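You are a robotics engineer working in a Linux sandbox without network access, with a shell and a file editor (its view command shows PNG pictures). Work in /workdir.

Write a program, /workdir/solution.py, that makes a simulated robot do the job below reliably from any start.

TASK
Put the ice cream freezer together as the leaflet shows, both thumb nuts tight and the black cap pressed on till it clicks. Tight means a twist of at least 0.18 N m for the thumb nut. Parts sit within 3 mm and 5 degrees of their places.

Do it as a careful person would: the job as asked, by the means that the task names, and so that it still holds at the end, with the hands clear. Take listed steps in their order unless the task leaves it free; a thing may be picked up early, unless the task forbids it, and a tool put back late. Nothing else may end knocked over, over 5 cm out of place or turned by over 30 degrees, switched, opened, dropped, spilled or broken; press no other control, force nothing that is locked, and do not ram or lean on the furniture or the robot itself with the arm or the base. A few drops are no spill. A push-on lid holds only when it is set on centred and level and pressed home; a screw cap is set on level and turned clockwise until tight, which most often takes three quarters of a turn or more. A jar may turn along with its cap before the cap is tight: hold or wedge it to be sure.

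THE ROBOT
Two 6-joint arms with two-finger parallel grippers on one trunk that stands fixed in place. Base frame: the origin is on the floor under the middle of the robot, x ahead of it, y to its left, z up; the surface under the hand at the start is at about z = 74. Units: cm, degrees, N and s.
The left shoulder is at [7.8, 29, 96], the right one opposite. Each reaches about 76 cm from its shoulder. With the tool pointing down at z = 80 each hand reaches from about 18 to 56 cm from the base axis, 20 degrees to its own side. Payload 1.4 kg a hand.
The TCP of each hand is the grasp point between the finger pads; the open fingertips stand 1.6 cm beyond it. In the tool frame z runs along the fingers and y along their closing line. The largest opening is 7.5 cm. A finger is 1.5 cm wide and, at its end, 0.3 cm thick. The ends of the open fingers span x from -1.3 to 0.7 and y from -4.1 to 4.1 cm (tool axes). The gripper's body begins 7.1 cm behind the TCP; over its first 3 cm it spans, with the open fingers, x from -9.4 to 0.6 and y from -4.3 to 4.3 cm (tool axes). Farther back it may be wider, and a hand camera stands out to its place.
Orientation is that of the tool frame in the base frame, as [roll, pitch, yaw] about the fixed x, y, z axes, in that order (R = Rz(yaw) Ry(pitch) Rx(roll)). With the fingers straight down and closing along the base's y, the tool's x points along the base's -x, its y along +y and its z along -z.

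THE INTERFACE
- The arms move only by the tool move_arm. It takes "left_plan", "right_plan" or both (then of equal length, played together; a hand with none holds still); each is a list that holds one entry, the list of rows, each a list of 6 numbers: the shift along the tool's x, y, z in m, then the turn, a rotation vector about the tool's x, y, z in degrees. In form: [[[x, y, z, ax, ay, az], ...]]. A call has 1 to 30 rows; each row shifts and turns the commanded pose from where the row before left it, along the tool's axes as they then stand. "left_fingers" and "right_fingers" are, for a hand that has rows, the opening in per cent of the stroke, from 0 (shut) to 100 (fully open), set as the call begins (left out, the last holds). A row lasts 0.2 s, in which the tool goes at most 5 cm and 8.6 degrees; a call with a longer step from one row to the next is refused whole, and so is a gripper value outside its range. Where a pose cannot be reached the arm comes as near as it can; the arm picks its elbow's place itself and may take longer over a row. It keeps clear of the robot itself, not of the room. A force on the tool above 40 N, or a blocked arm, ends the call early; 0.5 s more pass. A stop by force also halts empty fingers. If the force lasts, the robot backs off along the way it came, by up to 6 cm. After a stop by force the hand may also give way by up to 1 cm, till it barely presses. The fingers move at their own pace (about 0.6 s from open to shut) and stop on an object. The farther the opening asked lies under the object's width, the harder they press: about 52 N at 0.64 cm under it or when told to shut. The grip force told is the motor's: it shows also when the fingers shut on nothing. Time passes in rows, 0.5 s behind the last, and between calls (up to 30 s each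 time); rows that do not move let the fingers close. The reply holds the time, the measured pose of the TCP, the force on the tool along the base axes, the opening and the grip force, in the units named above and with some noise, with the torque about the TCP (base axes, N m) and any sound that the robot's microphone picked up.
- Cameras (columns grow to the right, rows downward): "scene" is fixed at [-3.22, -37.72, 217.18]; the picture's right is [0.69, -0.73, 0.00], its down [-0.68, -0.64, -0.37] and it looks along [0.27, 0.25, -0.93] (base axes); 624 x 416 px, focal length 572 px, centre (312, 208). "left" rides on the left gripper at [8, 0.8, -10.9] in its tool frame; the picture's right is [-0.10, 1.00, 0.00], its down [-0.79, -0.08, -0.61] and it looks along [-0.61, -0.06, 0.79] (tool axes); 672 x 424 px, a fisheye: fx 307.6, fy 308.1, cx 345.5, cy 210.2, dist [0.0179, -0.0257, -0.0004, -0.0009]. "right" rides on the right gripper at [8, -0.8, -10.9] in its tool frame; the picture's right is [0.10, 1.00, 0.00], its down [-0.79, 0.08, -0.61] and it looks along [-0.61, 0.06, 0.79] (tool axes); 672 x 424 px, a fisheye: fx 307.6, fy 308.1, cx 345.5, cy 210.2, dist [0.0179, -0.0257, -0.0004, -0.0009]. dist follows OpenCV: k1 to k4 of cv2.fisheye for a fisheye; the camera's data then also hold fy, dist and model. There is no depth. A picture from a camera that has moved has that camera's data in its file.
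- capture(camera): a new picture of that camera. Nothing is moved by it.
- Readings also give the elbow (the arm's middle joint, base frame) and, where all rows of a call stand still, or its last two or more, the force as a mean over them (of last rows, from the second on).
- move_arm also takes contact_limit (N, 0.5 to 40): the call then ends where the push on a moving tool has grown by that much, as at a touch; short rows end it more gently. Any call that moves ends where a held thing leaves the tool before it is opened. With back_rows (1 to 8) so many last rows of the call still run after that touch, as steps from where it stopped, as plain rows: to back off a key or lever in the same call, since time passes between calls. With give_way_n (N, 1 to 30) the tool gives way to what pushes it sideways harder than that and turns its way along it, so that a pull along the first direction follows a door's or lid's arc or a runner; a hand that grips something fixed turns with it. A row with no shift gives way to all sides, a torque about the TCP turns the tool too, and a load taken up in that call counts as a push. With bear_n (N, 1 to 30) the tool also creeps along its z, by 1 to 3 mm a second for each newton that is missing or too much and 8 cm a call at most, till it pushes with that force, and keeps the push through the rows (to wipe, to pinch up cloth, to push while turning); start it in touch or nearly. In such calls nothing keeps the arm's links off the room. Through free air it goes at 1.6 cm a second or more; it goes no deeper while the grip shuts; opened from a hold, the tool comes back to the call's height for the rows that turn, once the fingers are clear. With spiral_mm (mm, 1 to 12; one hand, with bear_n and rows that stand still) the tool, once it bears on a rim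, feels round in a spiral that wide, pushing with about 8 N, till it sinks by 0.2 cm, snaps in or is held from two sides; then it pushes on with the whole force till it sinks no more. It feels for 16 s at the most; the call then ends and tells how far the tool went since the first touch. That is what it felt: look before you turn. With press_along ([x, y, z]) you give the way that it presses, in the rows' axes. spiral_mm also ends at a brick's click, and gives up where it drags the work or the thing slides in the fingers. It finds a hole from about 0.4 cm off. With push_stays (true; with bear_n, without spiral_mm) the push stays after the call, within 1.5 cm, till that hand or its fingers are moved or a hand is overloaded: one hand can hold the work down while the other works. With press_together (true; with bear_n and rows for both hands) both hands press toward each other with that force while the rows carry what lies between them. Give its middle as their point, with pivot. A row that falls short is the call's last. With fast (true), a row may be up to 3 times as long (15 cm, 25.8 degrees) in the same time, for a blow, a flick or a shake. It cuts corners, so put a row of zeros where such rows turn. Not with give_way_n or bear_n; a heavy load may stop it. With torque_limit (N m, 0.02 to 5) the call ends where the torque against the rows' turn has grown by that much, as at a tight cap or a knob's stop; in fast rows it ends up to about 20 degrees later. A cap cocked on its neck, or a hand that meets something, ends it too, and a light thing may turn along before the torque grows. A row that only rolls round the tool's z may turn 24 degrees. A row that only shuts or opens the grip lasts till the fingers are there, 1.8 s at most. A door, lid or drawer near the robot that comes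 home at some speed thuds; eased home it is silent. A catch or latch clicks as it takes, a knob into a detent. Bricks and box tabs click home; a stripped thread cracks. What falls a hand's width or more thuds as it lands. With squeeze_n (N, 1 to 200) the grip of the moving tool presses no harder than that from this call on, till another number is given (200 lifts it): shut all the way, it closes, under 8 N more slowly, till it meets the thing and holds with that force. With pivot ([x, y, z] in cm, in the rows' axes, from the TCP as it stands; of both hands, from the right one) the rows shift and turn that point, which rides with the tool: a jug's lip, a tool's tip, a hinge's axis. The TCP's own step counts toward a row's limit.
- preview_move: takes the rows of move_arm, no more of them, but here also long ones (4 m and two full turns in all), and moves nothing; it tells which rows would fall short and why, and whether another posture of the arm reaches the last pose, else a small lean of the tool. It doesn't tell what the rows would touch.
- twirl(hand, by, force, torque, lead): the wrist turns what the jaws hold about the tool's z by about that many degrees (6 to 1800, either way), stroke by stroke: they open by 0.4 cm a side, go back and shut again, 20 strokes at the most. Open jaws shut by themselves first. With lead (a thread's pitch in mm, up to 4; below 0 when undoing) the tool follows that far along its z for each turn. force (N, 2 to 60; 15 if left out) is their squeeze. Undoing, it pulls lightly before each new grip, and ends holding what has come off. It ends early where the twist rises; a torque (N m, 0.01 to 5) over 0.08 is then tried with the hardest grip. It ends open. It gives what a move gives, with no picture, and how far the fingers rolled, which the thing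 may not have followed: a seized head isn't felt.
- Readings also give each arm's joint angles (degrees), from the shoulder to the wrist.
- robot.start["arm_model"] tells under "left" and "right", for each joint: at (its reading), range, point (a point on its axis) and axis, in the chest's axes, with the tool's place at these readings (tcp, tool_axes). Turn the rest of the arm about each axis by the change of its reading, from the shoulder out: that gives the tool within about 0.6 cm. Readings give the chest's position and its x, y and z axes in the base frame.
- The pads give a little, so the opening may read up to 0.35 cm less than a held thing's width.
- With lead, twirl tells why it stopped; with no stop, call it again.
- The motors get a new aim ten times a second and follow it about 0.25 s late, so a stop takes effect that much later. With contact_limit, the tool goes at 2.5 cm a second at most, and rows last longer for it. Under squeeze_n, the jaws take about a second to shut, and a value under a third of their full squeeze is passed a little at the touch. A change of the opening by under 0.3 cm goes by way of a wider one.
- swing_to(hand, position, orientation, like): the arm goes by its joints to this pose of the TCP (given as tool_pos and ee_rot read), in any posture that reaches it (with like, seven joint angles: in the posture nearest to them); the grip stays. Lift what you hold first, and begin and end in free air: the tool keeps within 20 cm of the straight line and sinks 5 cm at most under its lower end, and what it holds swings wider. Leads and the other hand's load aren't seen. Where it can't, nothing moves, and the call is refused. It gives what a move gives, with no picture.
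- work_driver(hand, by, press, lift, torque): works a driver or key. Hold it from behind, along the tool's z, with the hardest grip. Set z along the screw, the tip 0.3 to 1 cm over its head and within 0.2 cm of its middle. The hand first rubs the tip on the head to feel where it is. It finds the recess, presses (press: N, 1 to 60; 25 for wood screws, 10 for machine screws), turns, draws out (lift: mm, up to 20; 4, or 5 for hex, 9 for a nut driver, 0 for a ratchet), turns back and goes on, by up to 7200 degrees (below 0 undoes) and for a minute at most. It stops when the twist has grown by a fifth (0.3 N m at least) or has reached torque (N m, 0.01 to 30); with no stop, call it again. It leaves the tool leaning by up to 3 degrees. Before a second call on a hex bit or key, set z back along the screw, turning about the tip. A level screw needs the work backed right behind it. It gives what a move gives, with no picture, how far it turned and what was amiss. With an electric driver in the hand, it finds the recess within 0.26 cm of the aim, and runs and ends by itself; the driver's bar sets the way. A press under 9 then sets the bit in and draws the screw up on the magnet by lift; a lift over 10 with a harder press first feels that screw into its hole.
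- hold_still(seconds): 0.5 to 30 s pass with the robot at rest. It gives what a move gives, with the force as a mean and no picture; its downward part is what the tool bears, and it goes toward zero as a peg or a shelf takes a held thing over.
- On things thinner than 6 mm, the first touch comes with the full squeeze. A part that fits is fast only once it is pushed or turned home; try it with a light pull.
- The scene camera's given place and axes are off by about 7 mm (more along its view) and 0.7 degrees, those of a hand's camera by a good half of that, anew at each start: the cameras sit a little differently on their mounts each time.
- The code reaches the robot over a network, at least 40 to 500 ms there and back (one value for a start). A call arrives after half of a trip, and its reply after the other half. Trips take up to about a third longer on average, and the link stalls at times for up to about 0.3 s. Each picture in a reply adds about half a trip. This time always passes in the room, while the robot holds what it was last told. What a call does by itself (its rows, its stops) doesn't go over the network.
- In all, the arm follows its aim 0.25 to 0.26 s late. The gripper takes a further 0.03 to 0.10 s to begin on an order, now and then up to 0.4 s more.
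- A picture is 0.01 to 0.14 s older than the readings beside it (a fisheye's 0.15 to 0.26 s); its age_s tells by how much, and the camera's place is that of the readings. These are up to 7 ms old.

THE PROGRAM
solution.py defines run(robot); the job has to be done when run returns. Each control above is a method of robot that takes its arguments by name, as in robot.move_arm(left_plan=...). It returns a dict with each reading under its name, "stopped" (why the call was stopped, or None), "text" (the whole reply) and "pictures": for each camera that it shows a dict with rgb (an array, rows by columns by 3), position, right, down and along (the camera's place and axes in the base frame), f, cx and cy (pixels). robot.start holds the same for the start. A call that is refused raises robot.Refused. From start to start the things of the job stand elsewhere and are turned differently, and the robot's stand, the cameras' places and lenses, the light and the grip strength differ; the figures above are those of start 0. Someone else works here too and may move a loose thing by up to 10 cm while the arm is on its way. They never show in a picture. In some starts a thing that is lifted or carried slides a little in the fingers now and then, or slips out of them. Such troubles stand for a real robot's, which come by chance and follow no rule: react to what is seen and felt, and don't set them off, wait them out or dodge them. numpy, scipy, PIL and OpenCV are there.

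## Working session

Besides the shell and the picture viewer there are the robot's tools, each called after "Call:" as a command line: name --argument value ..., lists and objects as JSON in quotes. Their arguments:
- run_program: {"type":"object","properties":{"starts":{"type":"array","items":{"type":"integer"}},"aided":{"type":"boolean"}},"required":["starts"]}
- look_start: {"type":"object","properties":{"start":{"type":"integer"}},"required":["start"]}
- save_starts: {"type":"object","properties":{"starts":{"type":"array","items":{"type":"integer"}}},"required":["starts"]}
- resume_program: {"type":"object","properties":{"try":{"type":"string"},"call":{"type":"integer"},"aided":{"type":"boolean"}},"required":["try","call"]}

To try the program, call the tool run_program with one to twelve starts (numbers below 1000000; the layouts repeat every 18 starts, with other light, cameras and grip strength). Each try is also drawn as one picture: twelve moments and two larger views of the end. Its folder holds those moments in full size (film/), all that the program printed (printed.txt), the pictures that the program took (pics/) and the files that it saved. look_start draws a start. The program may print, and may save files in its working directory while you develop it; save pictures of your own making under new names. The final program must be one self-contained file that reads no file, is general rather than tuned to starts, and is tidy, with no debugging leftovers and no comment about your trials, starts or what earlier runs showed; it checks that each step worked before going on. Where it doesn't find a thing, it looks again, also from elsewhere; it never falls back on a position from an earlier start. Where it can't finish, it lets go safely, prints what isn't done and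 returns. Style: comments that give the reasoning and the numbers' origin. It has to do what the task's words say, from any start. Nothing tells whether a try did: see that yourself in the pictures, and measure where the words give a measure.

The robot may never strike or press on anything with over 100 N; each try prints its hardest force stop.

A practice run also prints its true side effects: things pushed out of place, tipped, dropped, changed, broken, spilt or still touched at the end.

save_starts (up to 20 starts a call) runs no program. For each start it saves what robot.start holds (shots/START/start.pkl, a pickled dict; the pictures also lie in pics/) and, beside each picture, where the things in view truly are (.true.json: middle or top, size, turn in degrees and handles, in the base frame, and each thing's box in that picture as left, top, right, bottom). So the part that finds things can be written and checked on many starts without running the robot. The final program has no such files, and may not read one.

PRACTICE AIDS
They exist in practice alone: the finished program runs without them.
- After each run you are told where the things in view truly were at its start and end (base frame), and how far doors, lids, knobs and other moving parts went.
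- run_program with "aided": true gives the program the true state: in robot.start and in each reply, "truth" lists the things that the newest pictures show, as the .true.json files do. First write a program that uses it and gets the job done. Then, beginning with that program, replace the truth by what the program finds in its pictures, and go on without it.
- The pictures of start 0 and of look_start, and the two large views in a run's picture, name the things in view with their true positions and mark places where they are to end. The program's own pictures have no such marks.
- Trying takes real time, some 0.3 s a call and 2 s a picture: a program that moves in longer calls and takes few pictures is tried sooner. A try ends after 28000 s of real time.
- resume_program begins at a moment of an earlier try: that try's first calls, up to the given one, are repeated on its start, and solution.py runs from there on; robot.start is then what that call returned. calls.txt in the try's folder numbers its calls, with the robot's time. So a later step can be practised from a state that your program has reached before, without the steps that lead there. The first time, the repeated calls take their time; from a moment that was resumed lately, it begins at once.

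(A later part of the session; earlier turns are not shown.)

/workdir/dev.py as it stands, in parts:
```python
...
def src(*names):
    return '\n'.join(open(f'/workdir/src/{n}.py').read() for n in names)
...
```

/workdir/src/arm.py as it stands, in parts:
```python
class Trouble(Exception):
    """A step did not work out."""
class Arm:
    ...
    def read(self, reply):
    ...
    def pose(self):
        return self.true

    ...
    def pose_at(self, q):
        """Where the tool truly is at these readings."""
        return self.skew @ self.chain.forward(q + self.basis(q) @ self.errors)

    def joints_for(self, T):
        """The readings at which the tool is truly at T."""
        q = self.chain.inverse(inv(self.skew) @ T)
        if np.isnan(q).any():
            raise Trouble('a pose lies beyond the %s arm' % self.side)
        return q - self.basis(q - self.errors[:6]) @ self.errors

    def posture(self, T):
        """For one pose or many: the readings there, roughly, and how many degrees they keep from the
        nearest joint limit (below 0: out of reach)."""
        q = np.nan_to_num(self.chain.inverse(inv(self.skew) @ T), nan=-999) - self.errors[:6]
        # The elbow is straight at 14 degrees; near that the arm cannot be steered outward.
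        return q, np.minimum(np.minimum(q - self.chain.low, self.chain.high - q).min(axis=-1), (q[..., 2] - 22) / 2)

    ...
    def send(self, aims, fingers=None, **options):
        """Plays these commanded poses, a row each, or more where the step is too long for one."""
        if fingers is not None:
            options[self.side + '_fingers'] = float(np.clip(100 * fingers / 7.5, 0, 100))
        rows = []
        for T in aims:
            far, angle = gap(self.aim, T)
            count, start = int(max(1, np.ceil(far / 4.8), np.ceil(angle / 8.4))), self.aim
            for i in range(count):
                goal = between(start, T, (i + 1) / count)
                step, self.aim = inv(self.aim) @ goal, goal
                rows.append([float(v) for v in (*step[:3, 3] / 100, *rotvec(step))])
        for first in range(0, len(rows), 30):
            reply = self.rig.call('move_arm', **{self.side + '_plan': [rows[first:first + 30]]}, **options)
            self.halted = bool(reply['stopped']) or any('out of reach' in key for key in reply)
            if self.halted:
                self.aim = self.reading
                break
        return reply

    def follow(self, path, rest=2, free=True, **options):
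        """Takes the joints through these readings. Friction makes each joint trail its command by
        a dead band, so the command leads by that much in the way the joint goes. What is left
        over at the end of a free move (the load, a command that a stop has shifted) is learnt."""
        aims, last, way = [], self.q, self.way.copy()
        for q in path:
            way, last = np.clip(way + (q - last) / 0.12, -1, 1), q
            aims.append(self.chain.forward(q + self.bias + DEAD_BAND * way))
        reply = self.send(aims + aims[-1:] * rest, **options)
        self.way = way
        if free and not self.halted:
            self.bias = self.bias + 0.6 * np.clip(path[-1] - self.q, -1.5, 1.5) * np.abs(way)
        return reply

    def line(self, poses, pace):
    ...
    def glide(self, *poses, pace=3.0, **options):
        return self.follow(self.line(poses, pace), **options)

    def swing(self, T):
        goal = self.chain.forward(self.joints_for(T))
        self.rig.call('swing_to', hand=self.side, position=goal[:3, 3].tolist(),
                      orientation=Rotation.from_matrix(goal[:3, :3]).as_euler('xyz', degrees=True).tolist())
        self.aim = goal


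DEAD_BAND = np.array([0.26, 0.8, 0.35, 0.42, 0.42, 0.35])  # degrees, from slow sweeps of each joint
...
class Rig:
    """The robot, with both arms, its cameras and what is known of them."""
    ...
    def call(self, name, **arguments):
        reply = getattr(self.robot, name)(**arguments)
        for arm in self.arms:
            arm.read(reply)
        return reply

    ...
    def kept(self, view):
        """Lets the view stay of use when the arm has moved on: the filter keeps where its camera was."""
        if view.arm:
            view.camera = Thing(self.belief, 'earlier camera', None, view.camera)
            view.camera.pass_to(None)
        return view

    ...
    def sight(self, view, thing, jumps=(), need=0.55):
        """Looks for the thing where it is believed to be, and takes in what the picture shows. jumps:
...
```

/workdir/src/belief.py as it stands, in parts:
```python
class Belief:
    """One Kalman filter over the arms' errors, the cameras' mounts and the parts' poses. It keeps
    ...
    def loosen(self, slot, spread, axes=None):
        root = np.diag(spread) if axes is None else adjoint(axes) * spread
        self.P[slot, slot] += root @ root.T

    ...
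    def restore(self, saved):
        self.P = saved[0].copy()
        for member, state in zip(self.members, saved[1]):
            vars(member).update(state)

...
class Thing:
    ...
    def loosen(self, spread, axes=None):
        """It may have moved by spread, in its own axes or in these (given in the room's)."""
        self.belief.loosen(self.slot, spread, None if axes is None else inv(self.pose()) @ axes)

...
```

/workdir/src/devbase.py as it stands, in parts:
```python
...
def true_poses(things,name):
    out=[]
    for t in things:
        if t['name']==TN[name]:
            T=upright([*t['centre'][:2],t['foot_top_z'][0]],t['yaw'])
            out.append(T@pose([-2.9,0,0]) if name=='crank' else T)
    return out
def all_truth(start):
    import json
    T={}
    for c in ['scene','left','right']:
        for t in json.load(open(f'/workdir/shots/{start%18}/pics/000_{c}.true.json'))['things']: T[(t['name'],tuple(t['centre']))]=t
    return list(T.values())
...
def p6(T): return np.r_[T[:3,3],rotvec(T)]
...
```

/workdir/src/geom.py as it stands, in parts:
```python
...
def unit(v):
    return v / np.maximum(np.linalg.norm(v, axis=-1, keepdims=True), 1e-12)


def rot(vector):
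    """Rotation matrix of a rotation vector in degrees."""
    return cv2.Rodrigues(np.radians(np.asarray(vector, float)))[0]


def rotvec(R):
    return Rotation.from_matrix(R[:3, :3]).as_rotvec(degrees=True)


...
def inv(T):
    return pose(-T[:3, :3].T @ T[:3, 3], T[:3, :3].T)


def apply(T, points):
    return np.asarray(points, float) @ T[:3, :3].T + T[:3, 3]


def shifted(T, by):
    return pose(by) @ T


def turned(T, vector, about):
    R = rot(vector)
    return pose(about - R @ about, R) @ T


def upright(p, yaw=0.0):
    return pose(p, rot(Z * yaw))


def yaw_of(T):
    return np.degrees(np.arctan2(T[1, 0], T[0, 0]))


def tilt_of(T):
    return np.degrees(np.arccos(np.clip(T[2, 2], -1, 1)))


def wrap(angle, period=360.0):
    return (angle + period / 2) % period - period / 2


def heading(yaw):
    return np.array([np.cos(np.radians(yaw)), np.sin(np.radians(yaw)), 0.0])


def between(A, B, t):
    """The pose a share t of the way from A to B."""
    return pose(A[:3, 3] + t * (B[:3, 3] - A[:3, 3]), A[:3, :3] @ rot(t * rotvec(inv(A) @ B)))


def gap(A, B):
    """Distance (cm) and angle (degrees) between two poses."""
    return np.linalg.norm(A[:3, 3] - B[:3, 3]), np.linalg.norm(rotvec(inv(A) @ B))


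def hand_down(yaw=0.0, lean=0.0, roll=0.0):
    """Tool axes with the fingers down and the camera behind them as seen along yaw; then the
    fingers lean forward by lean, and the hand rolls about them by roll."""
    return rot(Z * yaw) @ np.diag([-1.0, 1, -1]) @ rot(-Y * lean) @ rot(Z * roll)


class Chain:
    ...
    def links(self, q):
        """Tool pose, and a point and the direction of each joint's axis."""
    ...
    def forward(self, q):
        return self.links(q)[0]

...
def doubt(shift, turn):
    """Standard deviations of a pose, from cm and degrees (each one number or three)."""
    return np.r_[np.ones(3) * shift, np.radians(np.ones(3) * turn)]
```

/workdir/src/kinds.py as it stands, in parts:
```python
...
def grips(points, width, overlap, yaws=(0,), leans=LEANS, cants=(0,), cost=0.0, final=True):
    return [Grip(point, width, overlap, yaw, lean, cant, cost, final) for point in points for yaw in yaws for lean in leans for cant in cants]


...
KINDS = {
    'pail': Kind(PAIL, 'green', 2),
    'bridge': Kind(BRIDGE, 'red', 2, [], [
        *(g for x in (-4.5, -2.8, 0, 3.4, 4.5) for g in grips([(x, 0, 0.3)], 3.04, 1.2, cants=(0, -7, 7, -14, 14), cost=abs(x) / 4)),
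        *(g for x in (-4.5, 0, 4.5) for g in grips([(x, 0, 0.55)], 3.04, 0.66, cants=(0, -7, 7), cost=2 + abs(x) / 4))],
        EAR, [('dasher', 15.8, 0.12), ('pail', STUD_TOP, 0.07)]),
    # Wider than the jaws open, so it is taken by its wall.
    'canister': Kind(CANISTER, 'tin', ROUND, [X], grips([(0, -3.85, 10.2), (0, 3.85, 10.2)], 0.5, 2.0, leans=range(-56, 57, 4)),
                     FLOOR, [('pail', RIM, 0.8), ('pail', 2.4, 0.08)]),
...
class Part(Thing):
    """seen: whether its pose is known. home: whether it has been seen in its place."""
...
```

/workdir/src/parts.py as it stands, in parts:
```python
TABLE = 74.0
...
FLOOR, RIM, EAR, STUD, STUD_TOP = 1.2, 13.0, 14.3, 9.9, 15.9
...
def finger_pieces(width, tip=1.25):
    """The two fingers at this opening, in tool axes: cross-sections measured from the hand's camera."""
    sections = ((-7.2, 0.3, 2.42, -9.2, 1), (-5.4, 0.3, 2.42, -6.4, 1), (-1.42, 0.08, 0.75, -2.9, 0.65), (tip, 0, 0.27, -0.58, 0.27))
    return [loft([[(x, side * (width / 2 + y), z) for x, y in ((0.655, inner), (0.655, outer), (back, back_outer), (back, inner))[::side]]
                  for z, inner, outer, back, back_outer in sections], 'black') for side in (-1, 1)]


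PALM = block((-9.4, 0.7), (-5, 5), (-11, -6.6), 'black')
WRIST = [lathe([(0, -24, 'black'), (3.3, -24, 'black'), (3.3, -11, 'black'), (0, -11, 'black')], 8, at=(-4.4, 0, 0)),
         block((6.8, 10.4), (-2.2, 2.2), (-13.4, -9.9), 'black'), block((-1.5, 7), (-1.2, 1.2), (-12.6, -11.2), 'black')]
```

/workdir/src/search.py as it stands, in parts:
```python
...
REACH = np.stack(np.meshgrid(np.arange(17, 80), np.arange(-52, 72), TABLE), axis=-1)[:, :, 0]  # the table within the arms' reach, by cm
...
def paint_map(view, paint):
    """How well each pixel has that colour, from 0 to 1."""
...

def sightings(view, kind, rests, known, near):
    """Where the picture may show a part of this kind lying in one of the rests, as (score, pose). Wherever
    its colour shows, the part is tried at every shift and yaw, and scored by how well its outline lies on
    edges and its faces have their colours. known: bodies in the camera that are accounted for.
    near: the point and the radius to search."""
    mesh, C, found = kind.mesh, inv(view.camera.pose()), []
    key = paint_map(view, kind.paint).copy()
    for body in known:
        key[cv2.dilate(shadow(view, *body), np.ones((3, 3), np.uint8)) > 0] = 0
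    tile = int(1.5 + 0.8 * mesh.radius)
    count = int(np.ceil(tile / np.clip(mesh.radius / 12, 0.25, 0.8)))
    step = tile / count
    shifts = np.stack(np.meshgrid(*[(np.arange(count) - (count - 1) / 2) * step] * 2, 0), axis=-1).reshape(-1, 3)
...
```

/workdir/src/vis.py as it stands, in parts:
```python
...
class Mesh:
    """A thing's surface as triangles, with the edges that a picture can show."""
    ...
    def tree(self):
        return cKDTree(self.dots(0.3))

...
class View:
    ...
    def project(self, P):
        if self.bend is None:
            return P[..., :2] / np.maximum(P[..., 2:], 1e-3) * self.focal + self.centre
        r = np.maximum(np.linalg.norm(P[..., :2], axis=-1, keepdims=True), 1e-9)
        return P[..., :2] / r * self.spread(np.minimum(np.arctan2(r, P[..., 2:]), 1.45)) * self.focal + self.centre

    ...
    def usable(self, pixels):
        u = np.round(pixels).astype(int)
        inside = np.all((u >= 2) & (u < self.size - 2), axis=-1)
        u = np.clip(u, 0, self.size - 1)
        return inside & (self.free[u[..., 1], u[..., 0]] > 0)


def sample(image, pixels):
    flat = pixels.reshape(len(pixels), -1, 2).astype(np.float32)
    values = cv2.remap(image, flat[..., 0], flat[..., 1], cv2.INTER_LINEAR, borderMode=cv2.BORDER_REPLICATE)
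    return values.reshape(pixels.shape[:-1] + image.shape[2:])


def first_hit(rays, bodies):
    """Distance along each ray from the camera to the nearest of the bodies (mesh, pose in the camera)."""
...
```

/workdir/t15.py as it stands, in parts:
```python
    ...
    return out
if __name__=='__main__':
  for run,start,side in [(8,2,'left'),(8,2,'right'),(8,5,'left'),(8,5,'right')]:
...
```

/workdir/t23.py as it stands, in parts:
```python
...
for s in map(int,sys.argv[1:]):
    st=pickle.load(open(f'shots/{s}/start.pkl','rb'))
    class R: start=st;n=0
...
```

View /workdir/v/m2.png

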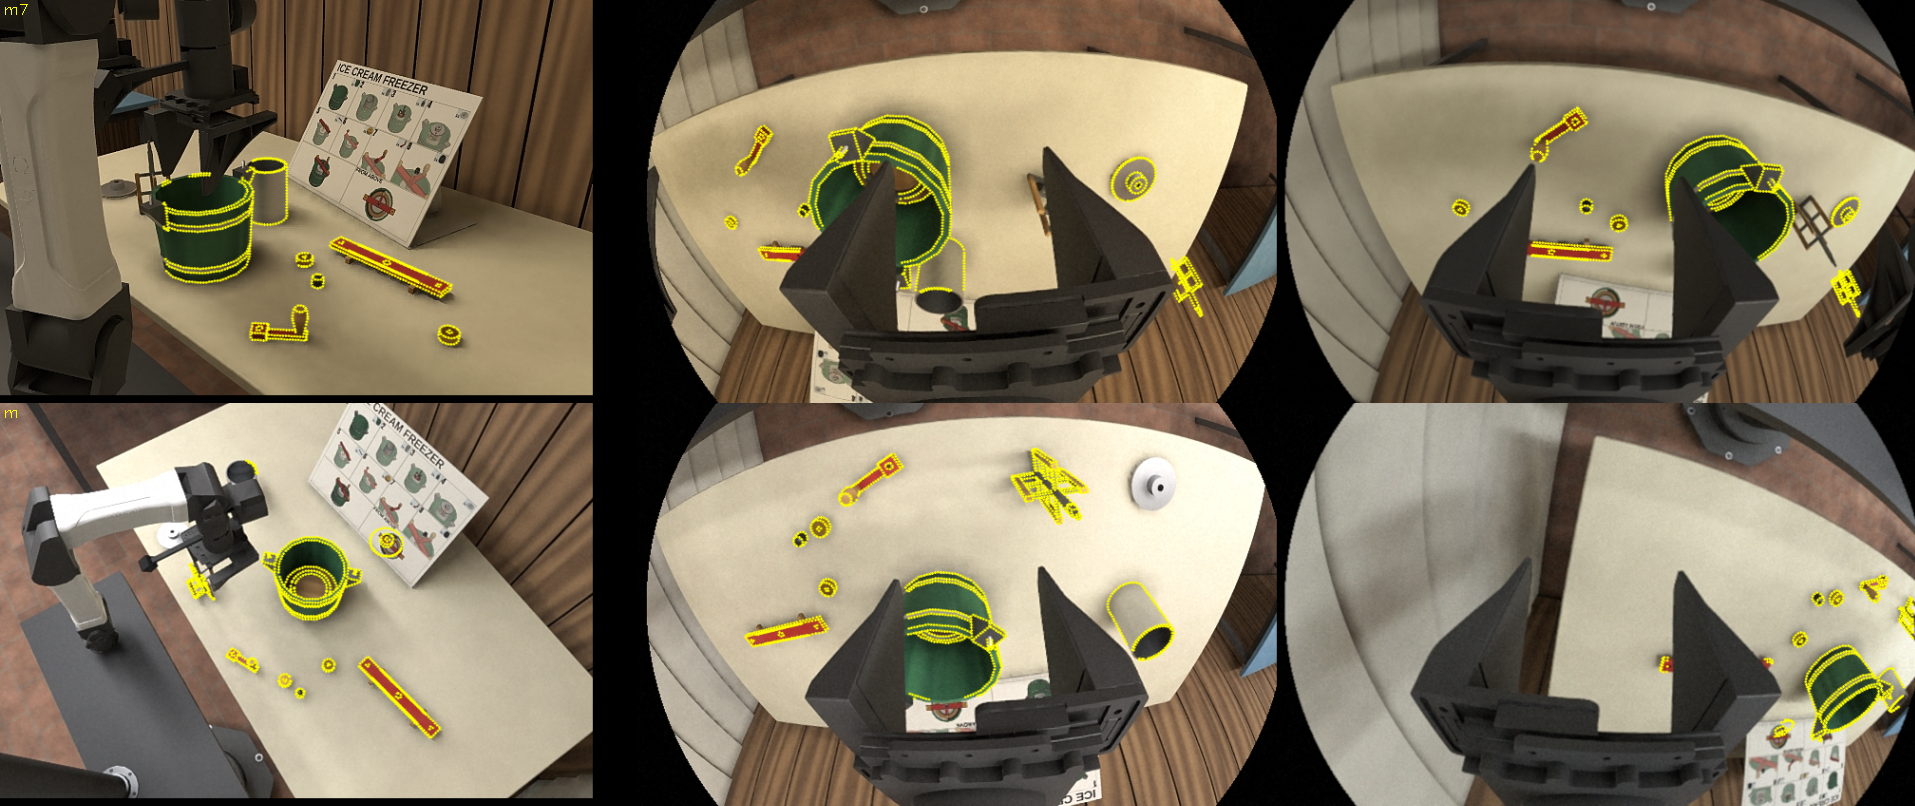

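```bash
cd /workdir && cat > src/find.py <<'E'
STANDING = doubt((2, 2, 0.02), (0.15, 0.15, 10))
FALLEN = doubt((2, 2, 0.1), (4, 4, 10))


class Finder:
    """Finds parts on the table. The leaflet's drawings and the walls can pass for a part in one picture,
    so a part counts as found only when pictures from two different places agree on it."""

    def __init__(self, rig):
        self.rig, self.views, self.leads, self.hunches = rig, [], {}, []

    def add(self, view):
        """Takes a view in; the parts already known tell where its camera is."""
        self.views.append(self.rig.kept(view))
        for part in self.rig.parts:
            if part.seen and part.holder is None:
                self.rig.sight(view, part)

    def find(self, part, rests, radius):
        """Tries the likeliest places within radius of where the part last was."""
        rig, tries, last = self.rig, [], part.pose()
        for view in self.views:
            C, key = inv(view.camera.pose()), (view, part.name, len(rests), radius)
            if key not in self.leads:
                known = [(p.mesh, C @ p.pose()) for p in rig.parts if p.seen and p.holder is not part]
                self.leads[key] = [(score, C @ T) for score, T in sightings(view, part.kind, rests, known, last[:3, 3], radius)]
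            tries += [(score, view, inv(C) @ T) for score, T in self.leads[key]]
        saved, best, done = rig.belief.saved(), (0, None), []
        for score, source, T in sorted(tries, key=lambda t: -t[0])[:12]:
            if score < 0.6 * best[0] or any(gap(T, U)[0] < 1 and abs(T[2, 2] - U[2, 2]) < 0.5 for U in done):
                continue
            merit = self.test(part, source, T, rests, last)
            print('     try', part.name, f'{score:.2f}', self.views.index(source), p6(T), '->', f'{merit:.2f}', np.array(self.marks))  # dev
            if merit > 0:
                done.append(part.pose())
            if merit > best[0]:
                best = merit, rig.belief.saved()
            rig.belief.restore(saved)
        if best[1]:
            rig.belief.restore(best[1])
            part.seen = True

    def test(self, part, source, T, rests, last):
        """Supposes the part at T, as the source shows it. Gives how well the views agree, or 0."""
        rig, kind = self.rig, part.kind
        # The source's camera may have been put right since, so the part is laid back on the table.
        rest = min(rests, key=lambda R: np.linalg.norm(R[2, :3] - T[2, :3]) + 0.1 * abs(R[2, 3] - T[2, 3]))
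        eye, middle = source.camera.pose()[:3, 3], apply(T, part.mesh.middle)
        middle = eye + (middle - eye) * (apply(rest, part.mesh.middle)[2] - eye[2]) / (middle[2] - eye[2])
        T, standing = upright([*middle[:2], 0], yaw_of(T @ inv(rest))) @ rest, abs(rest[2, 2]) > 0.9
        part.put(None, min(T @ kind.alike, key=lambda U: gap(U, last)[1]) if standing else T, np.zeros(6))
        part.loosen(STANDING if standing and len(kind.rests) == len(rests) * (part.name != 'bridge') or len(rests) == 1 else FALLEN, pose(middle))
        agree, against = [], 0
        self.marks = []  # dev
        for view in sorted(self.views, key=lambda v: v is not source):
            fit = rig.sight(view, part)
            self.marks.append(fit.support * (fit.share > 0.4))  # dev
            if view is source and not fit.good:
                return 0
            if fit.share > 0.4 and fit.count >= 12:
                against += not fit.good
                agree += [(fit.support, view.camera.pose()[:3, 3])] * (fit.support > 0.7 and fit.good)
        taken = any(p.seen and p.grips() and np.linalg.norm(p.middle() - part.middle()) < 0.8 * min(p.mesh.half.max(), part.mesh.half.max())
                    for p in rig.parts if p.holder is None)
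        if taken or len(agree) <= against:
            return 0
        # Of a real part, over 80 per cent of the outline lies on edges; of a look-alike, under 70.
        merit = max(((a + b) / 2 for a, p in agree for b, q in agree if np.linalg.norm(p - q) > 5), default=0)
        if merit > 0.79:
            return (merit + np.mean([a for a, _ in agree])) / 2
        self.hunches.append((max(a for a, _ in agree), part, part.middle()))
        return 0
E
python3 - <<'E'
s=open('/workdir/src/find.py').read()
s=s.replace("STANDING if standing and len(kind.rests) == len(rests) * (part.name != 'bridge') or len(rests) == 1 else FALLEN","STANDING if standing and (part.name != 'bridge' or len(rests) == 1) else FALLEN").replace("p.grips()","p.kind.grips")
open('/workdir/src/find.py','w').write(s)
s=open('/workdir/src/search.py').read()
s=s.replace("def sightings(view, kind, rests, known, near):","def sightings(view, kind, rests, known, near, radius):").replace("""accounted for.
    near: the point and the radius to search.\"\"\"""",'''accounted for."""''')
s=s.replace("    'tin': ((-0.12, 0.08), (0.035, 0.35), (-1.8, 0.6))}","    'tin': ((-0.12, 0.08), (0.035, 0.35), (-1.8, 0.6)), 'table': ((-0.07, 0.06), (-0.07, 0.16), (-0.8, 0.8))}")
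s=s.replace('''    spots, paints = mesh.spots
''','''    spots, paints = mesh.spots
    fine, places = cv2.resize(REACH, None, fx=3, fy=3), REACH[::tile, ::tile]
    pixels = view.project(apply(C, fine))
    bare, shown = (cv2.GaussianBlur(np.float32(m * view.usable(pixels)), (0, 0), 9 + 2 * mesh.radius)[1::3 * tile, 1::3 * tile]
                   for m in (sample(paint_map(view, 'table'), pixels), 1))
    likely_places = (bare > 0.25 * shown) & (np.linalg.norm((places - near)[..., :2], axis=-1) < radius)
''')
s=s.replace("view.project(apply(C, cv2.resize(REACH, None, fx=3, fy=3) + Z * height))","view.project(apply(C, fine + Z * height))")
s=s.replace('''        places = REACH[::tile, ::tile]
        for place in places[(share > 0.05) & (np.linalg.norm((places - near[0])[..., :2], axis=-1) < near[1])]:''','''        for place in places[likely_places & (share > 0.05)]:''')
s=s.replace("axis=0)[0:3]","axis=0)")
open('/workdir/src/search.py','w').write(s)

s=open('/workdir/src/kinds.py').read()
s=s.replace('''        self.cost = cost + (cant / 5) ** 2 + 0.01 * abs(lean) / 90
        self.awkward = (lean / 30) ** 2 + (lean < 0)
''','''        self.cost = cost + (cant / 5) ** 2
''')
s=s.replace('''        self.tool = pose(self.point - middle - Z * back, R)
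''','''        self.tool = pose(self.point - middle - Z * back, R)

    def moved(self, tool):
        """This grip with the tool at another pose on the part."""
        grip = copy(self)
        grip.tool, grip.point = tool, apply(tool @ inv(self.tool), self.point)
        return grip
''')
s=s.replace('''    def on_table(self, T):''','''    def lift(self):
        """How far over its seat the part is clear of the first gate."""
        guide, height, _ = self.gates[0]
        return KINDS[guide].seat + height + 1.0 - self.seat

    def on_table(self, T):''')
open('/workdir/src/kinds.py','w').write(s)
s=open('/workdir/src/geom.py').read()
s=s.replace("from functools import cached_property, lru_cache\n","from collections import namedtuple\nfrom copy import copy\nfrom functools import cache, cached_property\n")
open('/workdir/src/geom.py','w').write(s)

s=open('/workdir/src/arm.py').read()
old=s[s.index("    def follow(self"):s.index("    def line(self")]
new='''    def follow(self, path, rest=2, free=True, push=0.0, **options):
        """Takes the joints through these readings. Friction makes each joint trail its command by
        a dead band, so the command leads by that much in the way the joint goes. What is left
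        over at the end of a free move (the load, a command that a stop has shifted) is learnt.
        push: the command leads by so much more that the tool presses straight down with this force."""
        aims, last, way = [], self.q, self.way.copy()
        T, points, axes = self.chain.links(path[-1])
        lead = np.degrees(np.sum(axes * np.cross((T[:3, 3] - points) / 100, -Z * push), axis=1) / STIFFNESS)
        for q in path:
            way, last = np.clip(way + (q - last) / 0.12, -1, 1), q
            aims.append(self.chain.forward(q + self.bias + DEAD_BAND * (np.clip(lead / 0.3, -1, 1) if push else way) + lead))
        reply = self.send(aims + aims[-1:] * rest, **options)
        self.way = way
        if free and not self.halted:
            self.bias = self.bias + 0.6 * np.clip(path[-1] - self.q, -1.5, 1.5) * np.abs(way)
        return reply

    def ease(self):
        """Stops pressing on anything, so that the hand does not spring away when it lets go."""
        self.way = np.zeros(6)
        self.follow([self.q], free=False)

    def jaws(self, width, squeeze=200):
        self.send([self.aim] * 2, fingers=width, squeeze_n=squeeze)

'''
s=s.replace(old,new)
s=s[:s.index("    def swing(self")].rstrip()+"\n\n\n"+s[s.index("DEAD_BAND = "):]
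s=s.replace("# Fitted to camera poses","STIFFNESS = np.array([80, 80, 80, 14, 10, 10])  # N m per radian, from pressing on the table\n# Fitted to camera poses")
s=s.replace("self.robot, self.belief, self.parts, self.tables = robot, Belief(), [], {}","self.robot, self.belief, self.parts, self.tables, self.heard = robot, Belief(), [], {}, ''")
s=s.replace('''        reply = getattr(self.robot, name)(**arguments)
''','''        try:
            reply = getattr(self.robot, name)(**arguments)
        except self.robot.Refused as refusal:
            raise Trouble('the robot refused a move: %s' % refusal)
        self.heard += str(reply.get('heard', ''))
''')
s=s.replace('''        rows = []
        for T in aims:
            far, angle = gap(self.aim, T)
            count, start = int(max(1, np.ceil(far / 4.8), np.ceil(angle / 8.4))), self.aim
            for i in range(count):
                goal = between(start, T, (i + 1) / count)
                step, self.aim = inv(self.aim) @ goal, goal
                rows.append([float(v) for v in (*step[:3, 3] / 100, *rotvec(step))])
        for first in range(0, len(rows), 30):
            reply = self.rig.call('move_arm', **{self.side + '_plan': [rows[first:first + 30]]}, **options)
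            self.halted = bool(reply['stopped']) or any('out of reach' in key for key in reply)
            if self.halted:
                self.aim = self.reading
                break
        return reply
''','''        poses = [self.aim]
        for T in aims:
            start, (far, angle) = poses[-1], gap(poses[-1], T)
            count = int(max(1, np.ceil(far / 4.8), np.ceil(angle / 8.4)))
            poses += [between(start, T, (i + 1) / count) for i in range(count)]
        for first in range(0, len(poses) - 1, 30):
            some = poses[first:first + 31]
            rows = [[float(v) for v in (*step[:3, 3] / 100, *rotvec(step))] for step in (inv(A) @ B for A, B in zip(some, some[1:]))]
            reply = self.rig.call('move_arm', **{self.side + '_plan': [rows]}, **options)
            self.halted = reply['stopped'] or next((key for key in reply if 'out of reach' in key), None)
            self.aim = self.reading if self.halted else some[-1]
            if self.halted:
                break
''').replace("        reply = self.send(aims + aims[-1:] * rest, **options)\n","        self.send(aims + aims[-1:] * rest, **options)\n").replace("np.abs(way)\n        return reply\n","np.abs(way)\n").replace("        return self.follow(self.line(poses, pace), **options)","        self.follow(self.line(poses, pace), **options)")
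open('/workdir/src/arm.py','w').write(s)
E
cat > src/plan.py <<'E'
TRUNK_FRONT, TRUNK_TOP = 13.5, 97.0  # the arms refuse to bring a hand closer to their stand
SPOTS = np.array([(x, y, TABLE + 2.0) for x in range(28, 54, 5) for y in range(-25, 45, 5)])  # for setting a part down
DETOUR = 10.0  # the cost of setting a part down and taking it anew

Hold = namedtuple('Hold', 'cost arm grip tool')


@cache
def hand_dots(width):
    """Points on the hand at this opening, and the room that each should keep: errors of
    pose and of steering grow with the distance from the fingertips."""
    fingers = Mesh(*finger_pieces(width, tip=1.6))
    fine, coarse = fingers.dots(0.4), np.vstack([fingers.cloud, Mesh(PALM, *WRIST).dots(1.4)])
    dots = np.vstack([fine[fine[:, 2] > -1.5], coarse[coarse[:, 2] <= -1.5]])
    return dots, np.minimum(0.2 + 0.22 * (1.6 - dots[:, 2]), 1.6)


def distances(points, obstacles, most, floor=TABLE):
    """From each point to the table, the robot's trunk or the obstacles (mesh, pose), up to most."""
    trunk = np.maximum(points[:, 0] - TRUNK_FRONT, points[:, 2] - TRUNK_TOP)
    least = np.minimum(np.minimum(points[:, 2] - floor, trunk), most)
    low, high = points.min(axis=0), points.max(axis=0)
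    for mesh, T in obstacles:
        middle = apply(T, mesh.middle)
        if np.linalg.norm(np.clip(middle, low, high) - middle) < mesh.radius + most:
            local = (points - T[:3, 3]) @ T[:3, :3]
            near = np.all(np.abs(local - mesh.middle) < mesh.half + most, axis=1)
            if near.any():
                least[near] = np.minimum(least[near], mesh.tree.query(local[near], distance_upper_bound=most)[0])
    return least


def hand_room(T, width, obstacles):
    """The share, up to 1, that the hand at T keeps of the room that it should."""
    dots, margins = hand_dots(round(width, 1))
    return min(1, np.min(distances(apply(T, dots), obstacles, 1.6) / margins))


@cache
def fits_round(kind, grip):
    """Whether the slightly opened hand keeps clear of the part itself."""
    return kind.mesh.tree.query(apply(grip.tool, hand_dots(round(grip.width + 1.0, 1))[0]), distance_upper_bound=1)[0].min() > 0.17


def strain(arm, T, lift, least=3):
    """A cost for working at each tool pose and up to lift cm above it; inf out of reach."""
    q, slack = arm.posture(T)
    slack = np.minimum(slack, arm.slack(shifted(T, Z * lift)) + 1)
    lean = np.degrees(np.arccos(np.clip(-T[..., 2, 2], -1, 1)))
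    cost = (np.maximum(0, 12 - slack) / 6) ** 2 + ((q[..., 4] - 90) / 40) ** 2 + (q[..., 5] / 90) ** 2 + (np.maximum(0, 55 - q[..., 2]) / 20) ** 2
    return np.where(slack > least, cost + (lean / 42) ** 2 + 0.5 * (T[..., 2, 0] > 0.05), np.inf)


def easiest(choices, lift, opening, obstacles, sure=1.0):
    """Of the choices (holds with many tool poses and a cost for each) the one that is easiest to reach
    with room for the hand, opened by so much; or None. sure scales the margins that it must keep."""
    costs = [(cost, hold, T) for hold in choices for cost, T in zip(hold.cost + strain(hold.arm, hold.tool, lift, 3 * sure), hold.tool) if cost < np.inf]
    best = None
    for cost, hold, T in sorted(costs, key=lambda c: c[0]):
        if best and cost >= best.cost - 0.2:
            break
        free = 1
        for up in np.r_[0, np.arange(1.5, min(lift, 6), 2)]:
            free = min(free, hand_room(shifted(T, Z * up), hold.grip.width + opening, obstacles))
            if free <= 0.5 * sure:
                break
        cost += 20 * (1 - free) ** 2
        if free > 0.5 * sure and not (best and cost >= best.cost):
            best = Hold(cost, hold.arm, hold.grip, T)
    return best


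def on_rest(kind, grip, rest, tilts):
    """The tool poses, with their costs, at which the grip holds the part on the table in that rest, or
    tipped about the closing line by one of the tilts so that it falls into the rest when let go."""
    dots, margins = hand_dots(round(grip.width + 2, 1))
    tools, costs = [], []
    for T in rest @ kind.alike:
        line = (T @ grip.tool)[:3, 1]
        if abs(line[2]) < 0.26:
            ways = []
            for tilt in tilts:
                tool = kind.on_table(pose(R=rot(line * tilt)) @ T) @ grip.tool
                free = min(1, np.min((dots @ tool[2, :3] + tool[2, 3] - TABLE) / margins))
                if free > 0.55:
                    ways.append((20 * (1 - free) ** 2 + (tilt / 6) ** 2 + (line[2] / 0.13) ** 2, tool))
            for cost, tool in sorted(ways, key=lambda w: w[0])[:1]:
                tools.append(tool)
                costs.append(cost)
    return np.array(tools).reshape(-1, 4, 4), np.array(costs)


def outward(arm, point):
    return np.degrees(np.arctan2(*(point - arm.chain.base)[1::-1]))


def raised(arm, T, height, blend, load):
    """A pose that the arm reaches, up and back from T, with the lowest of the load's points (tool
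    axes) at the height. blend: 0 goes straight up, 1 back along the fingers."""
    back = unit((1 - blend) * Z - blend * T[:3, 2])
    away = heading(outward(arm, T[:3, 3]))
    for extra in np.arange(0, 12):
        for inward in (1, -1):  # far out the hand must lean more and draw in, near the trunk the opposite
            U = shifted(turned(T, np.cross(away, Z) * 4 * extra * inward, T[:3, 3]), -away * extra * inward)
            U = shifted(U, back * max(0, height - apply(U, load)[:, 2].min()) / back[2])
            if arm.slack(U) > 4 and hand_room(U, 7.5, []) > 0.9:
                return U
    return None


def joint_path(arm, start, poses):
    """Readings through these true poses, straight in the joints' angles, so within reach all along."""
    path = [start]
    for T in poses:
        first, last = path[-1], arm.joints_for(T)
        count = int(np.abs((last - first) / [4, 4, 4.5, 5, 5.5, 7]).max()) + 1
        path += [first + (last - first) * (i + 1) / count for i in range(count)]
    return path[1:]


class Planner:
    """Chooses arms, grips and ways."""

    def __init__(self, rig):
        self.rig = rig

    def named(self, name):
        return next(p for p in self.rig.parts if p.name == name)

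    def held(self, arm):
        return next((p for p in self.rig.parts if p.holder is arm), None)

    def obstacles(self, *but):
        return [(p.mesh, p.pose()) for p in self.rig.parts if p.seen and p not in but and not isinstance(p.holder, Arm)]

    def seats(self, part):
        """The poses at which the part is home, and a cost for each."""
        kind, pail = part.kind, self.named('pail').pose()
        if part.name == 'crank':  # it goes on the dasher's square; the leaflet shows it across the bridge
            yaws = wrap(yaw_of(inv(pail) @ self.named('dasher').pose()), 90) + np.arange(0, 360, 90)
            return np.array([pail @ upright(Z * kind.seat, yaw) for yaw in yaws]), np.array([3.0, 0, 3, 0])
        return pail @ pose([part.stud, 0, kind.seat]) @ kind.alike, np.zeros(kind.turns)

    def at_seat(self, part, arm, grip, sure=1.0):
        seats, costs = self.seats(part)
        tools = seats @ grip.tool
        if part.name == 'nut':  # with the wrist wound back, for a long first stroke
            costs = costs + 1.5 + np.clip(arm.posture(tools)[0][:, 5], -90, 90) / 60
        return easiest([Hold(costs + grip.cost, arm, grip, tools)], part.kind.lift(), 1, self.obstacles(part), sure) if grip.final else None

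    def holds(self, part):
        return [(arm, grip) for arm in self.rig.arms for grip in part.kind.grips if fits_round(part.kind, grip)]

    def finishes(self, part):
        """All holds in which the part can be set in its place."""
        return {(arm, grip): hold for arm, grip in self.holds(part) if (hold := self.at_seat(part, arm, grip))}

    def plan(self, part):
        """The hold in which to take the part, and whether it can go straight to its place from there."""
        poses, others = part.pose() @ part.kind.alike, self.obstacles(part)
        lift = 4 if part.holder is None else max(4, part.kind.lift())
        finishes, takes = self.finishes(part), []
        for sure in (1.0, 0.4):
            takes = takes or [hold for arm, grip in self.holds(part) if (hold := easiest([Hold(0, arm, grip, poses @ grip.tool)], lift, 2, others, sure))]
        cost, best = min(((h.cost + finishes[h.arm, h.grip].cost, h) for h in takes if (h.arm, h.grip) in finishes), key=lambda c: c[0], default=(np.inf, None))
        if cost > DETOUR + 4 and takes:
            put = self.relay(part, [h._replace(cost=h.cost + h.grip.cost) for h in takes], finishes)
            if put and put.cost + DETOUR < cost:
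                return next(h for h in takes if (h.arm, h.grip) == (put.arm, put.grip))._replace(cost=put.cost + DETOUR), False
        if best is None:
            raise Trouble('no hand can take the %s' % part.name)
        return best._replace(cost=cost), True

    def relay(self, part, takes, finishes):
        """Where and how to set the part down, in one of the holds given, so that the next hold does better:
        one that reaches its place or, for a fallen part, one that turns it further upright."""
        kind, others, best = part.kind, self.obstacles(part), None
        rests = [rest for rest in kind.rests if apply(rest, kind.mesh.points)[:, 2].min() < TABLE + 0.1]
        tilts = range(-12, 13, 4) if len(rests) > 1 else [0]
        finishes = [h for arm in self.rig.arms for h in sorted((h for h in finishes.values() if h.arm is arm), key=lambda h: h.cost)[:25]]
        for rest in rests:
            stage = round(tilt_of(rest) / 90)
            onward = finishes + [Hold(DETOUR * (stage + 0.5) + costs.min(), arm, grip, None) for arm, grip in self.holds(part) for lower in rests
                                 if round(tilt_of(lower) / 90) == stage - 1 and len(costs := on_rest(kind, grip, lower, tilts)[1])]
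            radius = np.linalg.norm(apply(rest, kind.mesh.points)[:, :2], axis=1).max()
            room = distances(SPOTS, others, radius + 6, floor=0) - radius
            yaws = np.arange(0, 360 / kind.turns if stage != 1 else 360, 22.5)
            places = np.array([upright([*spot[:2], 0], yaw) for spot in SPOTS[room > 1.5] for yaw in yaws]).reshape(-1, 4, 4)
            legs = [[hold._replace(cost=hold.cost + costs, tool=tools) for hold in holds for tools, costs in [on_rest(kind, hold.grip, rest, ways)] if len(tools)]
                    for holds, ways in ((takes, tilts), (onward, [0]))]
            if not legs[0] or not len(places):
                continue
            # Where no next hold is in sight, setting the part down is still better than holding on.
            bounds = [np.min([np.full(len(places), most), *((h.cost + strain(h.arm, places[:, None] @ h.tool, 4)).min(axis=1) for h in leg)], axis=0)
                      for leg, most in zip(legs, (np.inf, 10 * DETOUR))]
            crowding = np.repeat(6 - room[room > 1.5], len(yaws)) / 2
            for i in np.argsort(sum(bounds) + crowding)[:40]:
                if sum(bounds)[i] + crowding[i] >= (best.cost - 0.5 if best else np.inf):
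                    break
                put, take = (easiest([h._replace(tool=places[i] @ h.tool) for h in leg], 4, 2, others) for leg in legs)
                if put:
                    put = put._replace(cost=put.cost + (take.cost if take else 10 * DETOUR) + crowding[i])
                    best = put if not best or put.cost < best.cost else best
        return best

    def load(self, arm):
        """Points (tool axes) of the hand and of what it holds."""
        part = self.held(arm)
        if part is None:
            return np.vstack([hand_dots(7.5)[0][::3], hand_dots(3.0)[0][::3]])
        return np.vstack([hand_dots(round(arm.width, 1))[0][::2], apply(part.local, part.mesh.cloud)])

    def top(self):
        """A height that clears everything, found or not: the pail and the dasher are 16 cm tall."""
        return max([TABLE + 16] + [apply(T, mesh.points)[:, 2].max() for mesh, T in self.obstacles()]) + 2.5

    def route(self, arm, goal):
        """Readings of a way to the goal that passes over everything: (up and across, down)."""
        dots, obstacles, start = self.load(arm), self.obstacles(), arm.pose()
        ends = [distances(apply(T, dots), obstacles, 2.0).min() for T in (start, goal)]
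        best = -np.inf, None
        for height, first, last in [(self.top() + up, a, b) for up in (0, 4) for a, b in ((0.3, 0.8), (0, 0.3), (0, 0), (0.6, 0), (0.8, 1), (1, 0.4))]:
            vias = [raised(arm, start, height, first, dots), raised(arm, goal, height, last, dots)]
            if any(T is None for T in vias):
                continue
            across = joint_path(arm, arm.q, vias)
            down = joint_path(arm, across[-1], [goal])
            worst = 0
            for q in across + down:
                T = arm.pose_at(q)
                need = min(1.8, *(end + 0.15 * gap(T, U)[0] - 0.3 for end, U in zip(ends, (start, goal))))
                worst = min(worst, distances(apply(T, dots), obstacles, 2.0).min() - need)
            if worst > best[0]:
                best = worst, (across, down)
            if worst >= 0:
                break
        if best[0] < -1.2:
            raise Trouble('no clear way for the %s hand' % arm.side)
        if best[0] < 0: print('   route short by', best[0])  # dev
        return best[1]

    def lookout(self, point, eyes=()):
        """An arm and a pose over everything from which its camera sees the point, away from these places."""
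        best, obstacles = (np.inf, None, None), self.obstacles()
        for arm in (arm for arm in self.rig.arms if not self.held(arm)):
            for yaw, lean, far in [(a, b, c) for a in range(-90, 91, 30) for b in (-10, 10, 30, 45) for c in (26, 33, 40, 48)]:
                R = hand_down(outward(arm, point) + yaw, lean)
                ray = R @ unit(np.array([-0.3, 0, 1]))  # the fingers leave the picture's upper part free
                eye = point - ray * far
                T = pose(eye - R @ arm.camera.local[:3, 3], R)
                cost = far / 8 + float(strain(arm, T, 0, 6)) + 3 * (lean > 30) + 8 * any(np.linalg.norm(eye - e) < 9 for e in eyes)
                if cost < best[0]:
                    dots = apply(T, hand_dots(7.5)[0])
                    # The leaflet stands behind the parts and is taller than they are.
                    if dots[:, 2].min() > self.top() and dots[:, 0].max() < 64 and hand_room(T, 7.5, []) == 1:
                        cost += 20 * (first_hit(ray[None], [(mesh, shifted(U, -eye)) for mesh, U in obstacles])[0] < far - 5)
                        best = min(best, (cost, arm, T), key=lambda b: b[0])
        return best[1:]
E
cat > t25.py <<'E'
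# planner over all layouts (true poses), with parts put home one after the other
from dev import *
exec(src('geom','vis','belief','parts','search','arm','kinds','find','plan','devbase'))
def world(s):
    st=pickle.load(open(f'shots/{s}/start.pkl','rb'))
    class R: start=st;n=0
    rig=Rig(R);th=all_truth(s)
    for n in ['pail','canister','dasher','lid','bridge','nut','crank','cap']:
        for T in true_poses(th,n):
            p=Part(rig.belief,n);p.put(None,T,np.zeros(6));p.seen=True;rig.parts.append(p)
    pl=Planner(rig);p=Part(rig.belief,'rest');p.put(None,shifted(pl.named('bridge').pose(),-Z*1.2),np.zeros(6));p.seen=True;rig.parts.append(p)
    nuts=[p for p in rig.parts if p.name=='nut'];nuts[0].stud=STUD;nuts[1].stud=-STUD
    return rig,pl
def lean(T): return 180-tilt_of(T)
def solve(rig,pl,p):
    out=''
    for k in range(5):
        t=time.time()
        try: h,direct=pl.plan(p)
        except Trouble as e: return out+' FAIL'
        out+=f' {h.arm.side[0]}{h.cost:.0f}/{lean(h.tool):.0f}'
        if direct: return out
        g=h.grip.moved(inv(p.pose())@h.tool)
        put=pl.relay(p,[Hold(0,h.arm,g,None)],pl.finishes(p));T=put.tool@inv(g.tool)
        rest=min((r@S for r in p.kind.rests[p.name=='bridge':] for S in p.kind.alike),key=lambda R:np.linalg.norm(R[2,:3]-T[2,:3]))
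        m=apply(T,p.mesh.middle);p.put(None,upright([*m[:2],0],yaw_of(T@inv(rest)))@rest,np.zeros(6))
        out+=f'>({m[0]:.0f},{m[1]:.0f},t{tilt_of(T):.0f},l{lean(put.tool):.0f})'
    return out+' LOOP'
if __name__=='__main__':
  for s in map(int,sys.argv[1:]):
    rig,pl=world(s);out=[];t0=time.time()
    for p in rig.parts[1:-1]:
        t=time.time();out.append(p.name+solve(rig,pl,p)+f' [{time.time()-t:.0f}s]')
        p.put(pl.named('pail'),inv(pl.named('pail').pose())@pl.seats(p)[0][1],np.zeros(6))
    print(s,' | '.join(out),flush=True)
E
python3 t25.py 0 1 2 3 4 5 6 7 8 > v/a.txt & python3 t25.py 9 10 11 12 13 14 16 17; wait; cat v/a.txt
```

```text
9 canister l1/28 [1s] | dasher l0/8 [0s] | lid l1/24 [0s] | bridge l8/41 [1s] | nut l3/20 [1s] | nut l1/0 [0s] | crank l2/8 [1s] | cap l1/24 [0s]
10 canister l1/36 [0s] | dasher l0/12 [0s] | lid l0/8 [0s] | bridge r6/40 [1s] | nut r2/24 [0s] | nut l3/36 [0s] | crank r13/32>(28,30,t0,l32) l1/0 [2s] | cap l0/4 [0s]
11 canister l2/44 [0s] | dasher l0/16 [0s] | lid l1/24 [0s] | bridge r5/40 [1s] | nut l2/20 [0s] | nut l4/44 [0s] | crank l0/8 [0s] | cap l0/20 [0s]
12 canister l0/16 [0s] | dasher l1/24 [0s] | lid l0/16 [0s] | bridge l5/40 [1s] | nut l1/16 [0s] | nut r2/20 [0s] | crank l4/16 [1s] | cap r1/32 [0s]
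13 canister l1/32 [0s] | dasher l2/40 [0s] | lid l1/32 [0s] | bridge r12/35 [1s] | nut l2/28 [0s] | nut r2/28 [0s] | crank r12/0>(33,-25,t0,l0) l1/32 [2s] | cap l1/32 [0s]
14 canister l0/20 [0s] | dasher l1/24 [0s] | lid l1/24 [0s] | bridge r112/8>(33,5,t0,l8) l8/16 [2s] | nut l2/24 [0s] | nut l2/20 [0s] | crank r17/56>(33,30,t4,l52) l0/16 [2s] | cap l2/36 [0s]
16 canister l0/12 [0s] | dasher l0/8 [0s] | lid l0/8 [0s] | bridge r3/32 [1s] | nut l2/12 [0s] | nut l1/0 [0s] | crank l2/24 [0s] | cap l1/20 [0s]
17 canister l0/20 [0s] | dasher l1/24 [0s] | lid l0/16 [0s] | bridge r3/24 [1s] | nut r1/12 [0s] | nut l2/0 [0s] | crank r2/24 [0s] | cap r1/24 [0s]
0 canister l0/12 [1s] | dasher l1/16 [0s] | lid l1/24 [0s] | bridge l7/48 [1s] | nut l3/40 [0s] | nut l2/24 [0s] | crank r3/40 [0s] | cap l0/8 [0s]
1 canister l0/16 [0s] | dasher l1/16 [0s] | lid l0/16 [0s] | bridge r5/40 [1s] | nut l17/48 [1s] | nut l1/8 [0s] | crank l3/40 [0s] | cap l0/12 [0s]
2 canister l0/12 [0s] | dasher l0/16 [0s] | lid l0/8 [0s] | bridge r4/40 [1s] | nut l2/24 [0s] | nut l1/0 [0s] | crank r6/40 [0s] | cap r2/40 [0s]
3 canister l0/16 [0s] | dasher r1/24 [0s] | lid l0/16 [0s] | bridge r2/16 [1s] | nut r1/8 [0s] | nut l1/0 [0s] | crank l1/16 [0s] | cap r1/16 [0s]
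4 canister l1/24 [0s] | dasher l0/16 [0s] | lid l0/8 [0s] | bridge r4/40 [1s] | nut l4/40 [0s] | nut l3/16 [0s] | crank r14/40>(33,-5,t0,l40) l1/8 [2s] | cap r1/36 [0s]
5 canister l0/4 [0s] | dasher l1/24 [0s] | lid l1/32 [0s] | bridge l3/40 [1s] | nut l1/0 [0s] | nut l1/0 [0s] | crank r11/0>(28,-5,t0,l0) l1/0 [2s] | cap l0/8 [0s]
6 canister l0/8 [0s] | dasher l1/20 [0s] | lid l0/0 [0s] | bridge r5/40 [1s] | nut l1/8 [0s] | nut l2/28 [0s] | crank l0/8 [0s] | cap l2/8 [1s]
7 canister l2/40 [0s] | dasher l1/20 [0s] | lid l0/16 [0s] | bridge r10/16 [1s] | nut r3/36 [0s] | nut r1/8 [0s] | crank l2/32 [0s] | cap r0/20 [0s]
8 canister l0/20 [0s] | dasher l1/24 [0s] | lid l0/16 [0s] | bridge l6/48 [1s] | nut l1/0 [0s] | nut l3/32 [0s] | crank l2/24 [0s] | cap l0/16 [0s]
```

```bash
cd /workdir && python3 - <<'E'
s=open('src/plan.py').read()
s=s.replace('''        finishes = [h for arm in self.rig.arms for h in sorted((h for h in finishes.values() if h.arm is arm), key=lambda h: h.cost)[:25]]
''','').replace("onward = finishes + [","onward = [*finishes.values()] + [")
open('src/plan.py','w').write(s)
E
cat > t26.py <<'E'
from t25 import *
for s in map(int,sys.argv[1:]):
    rig,pl=world(s);out=[];rng=np.random.default_rng(s)
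    for p in rig.parts[1:-1]:
        m=p.middle()
        for rest in p.kind.rests[1:]:
            for k in range(100):
                p.put(None,upright([*(m[:2]+rng.normal(size=2)*4),0],rng.uniform(0,360))@rest,np.zeros(6))
                if distances(apply(p.pose(),p.mesh.cloud),pl.obstacles(p),1,floor=0).min()>0.4 and p.middle()[0]>22: break
            t=time.time();q=p.middle();print(s,p.name,f't{tilt_of(rest):.0f} ({q[0]:.0f},{q[1]:.0f},{np.degrees(np.arctan2(*p.pose()[1::-1,2])):.0f})',solve(rig,pl,p),f' [{time.time()-t:.0f}s]',flush=True)
        p.put(pl.named('pail'),inv(pl.named('pail').pose())@pl.seats(p)[0][1],np.zeros(6))
E
python3 t26.py 0 1 2 3 > v/a.txt & python3 t26.py 9 10 14; wait; cat v/a.txt
```

```text
9 canister t90 (60,16,-143)  l6/61  [1s]
9 dasher t90 (29,45,15)  l5/37  [0s]
9 bridge t0 (51,-2,0)  l4/16  [1s]
9 nut t90 (36,7,-91)  r16/22>(43,-25,t90,l22) l5/46  [3s]
9 nut t180 (36,3,-5)  FAIL  [1s]
9 nut t90 (40,2,-90)  l15/2>(28,35,t90,l2) l5/38  [3s]
9 nut t180 (37,7,32)  FAIL  [1s]
9 crank t90 (38,-9,-98)  r18/42>(33,-10,t0,l48) l2/0  [2s]
9 crank t90 (34,-11,-68)  r18/42>(28,-15,t0,l48) l1/0  [2s]
9 cap t90 (56,5,48)  FAIL  [0s]
10 canister t90 (59,41,-62)  l14/90  [0s]
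10 dasher t90 (52,40,94)  l5/37  [0s]
10 bridge t0 (41,-20,0)  l4/32  [1s]
10 nut t90 (47,-13,-104)  r7/46  [0s]
10 nut t180 (43,-3,39)  FAIL  [1s]
10 nut t90 (35,-32,-5)  r7/34  [0s]
10 nut t180 (27,-26,-167)  FAIL  [0s]
10 crank t90 (65,-3,-15)  FAIL  [0s]
10 crank t90 (64,-2,65)  FAIL  [0s]
10 cap t90 (36,-2,136)  l7/46  [0s]
14 canister t90 (54,39,-107)  FAIL  [1s]
14 dasher t90 (28,1,-118)  l6/34  [0s]
14 bridge t0 (50,-7,0)  r20/8>(33,5,t0,l8) l8/16  [2s]
14 nut t90 (39,35,159)  l6/46  [0s]
14 nut t180 (38,22,-126)  FAIL  [0s]
14 nut t90 (26,-19,-178)  r15/2>(28,10,t90,l2) l5/38  [2s]
14 nut t180 (35,-17,152)  FAIL  [0s]
14 crank t90 (74,-17,145)  FAIL  [0s]
14 crank t90 (66,-16,-79)  FAIL  [0s]
14 cap t90 (47,-20,-8)  r21/2>(28,-5,t90,l2) l8/46  [3s]
0 canister t90 (34,32,15)  FAIL  [1s]
0 dasher t90 (25,15,14)  FAIL  [0s]
0 bridge t0 (52,-29,0)  r19/24>(28,25,t0,l24) l3/8  [3s]
0 nut t90 (54,-15,75)  r15/10>(28,-25,t90,l10) r5/34  [3s]
0 nut t180 (54,-12,-158)  FAIL  [0s]
0 nut t90 (33,-14,-156)  r6/46  [0s]
0 nut t180 (34,-27,-7)  FAIL  [0s]
0 crank t90 (37,-24,160)  l17/42>(28,40,t0,l48) l1/0  [2s]
0 crank t90 (37,-33,-104)  r19/42>(28,-20,t0,l48) l2/16  [2s]
0 cap t90 (27,-11,140)  l20/2>(48,30,t90,l2) l8/46  [3s]
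1 canister t90 (45,42,52)  FAIL  [0s]
1 dasher t90 (43,59,-163)  l14/22>(28,-25,t90,l22) r4/34  [1s]
1 bridge t0 (51,-7,0)  r8/40  [1s]
1 nut t90 (63,13,-70)  FAIL  [1s]
1 nut t180 (69,12,135)  FAIL  [0s]
1 nut t90 (33,-1,179)  l9/38  [0s]
1 nut t180 (38,4,-98)  FAIL  [1s]
1 crank t90 (39,-18,-168)  r17/42>(28,-15,t0,l48) l2/16  [2s]
1 crank t90 (40,-15,118)  l15/42>(28,25,t0,l48) l1/8  [2s]
1 cap t90 (37,-11,-75)  r20/46>(28,-15,t8,l36) l0/12  [3s]
2 canister t90 (49,33,-67)  FAIL  [0s]
2 dasher t90 (24,42,-53)  l4/38  [0s]
2 bridge t0 (53,-21,0)  r5/32  [1s]
2 nut t90 (48,-16,-117)  r16/2>(28,10,t90,l2) l5/38  [2s]
2 nut t180 (39,-8,-80)  FAIL  [1s]
2 nut t90 (36,0,-15)  l14/2>(28,35,t90,l2) l4/38  [3s]
2 nut t180 (34,-6,132)  FAIL  [0s]
2 crank t90 (52,-4,-100)  r18/38>(28,-15,t4,l48) l2/16  [2s]
2 crank t90 (52,-6,148)  l15/42>(28,30,t0,l48) l1/8  [2s]
2 cap t90 (40,-20,80)  l8/46  [0s]
3 canister t90 (64,18,-72)  FAIL  [0s]
3 dasher t90 (23,5,-49)  r14/10>(28,20,t90,l10) l3/42  [2s]
3 bridge t0 (29,-29,0)  r4/16  [1s]
3 nut t90 (53,-33,-72)  r16/10>(28,15,t90,l10) l5/38  [2s]
3 nut t180 (54,-23,-54)  FAIL  [0s]
3 nut t90 (32,-3,68)  l22/18>(38,25,t90,l18) l5/46  [2s]
3 nut t180 (30,-11,144)  FAIL  [1s]
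3 crank t90 (27,-17,36)  r28/2>(28,-10,t90,l2) l16/42>(33,40,t0,l48) l1/16  [3s]
3 crank t90 (27,-4,135)  l28/2>(28,-10,t90,l2) l16/42>(33,30,t0,l48) l1/16  [3s]
3 cap t90 (25,-27,133)  r21/2>(48,-25,t90,l2) r8/46  [3s]
```

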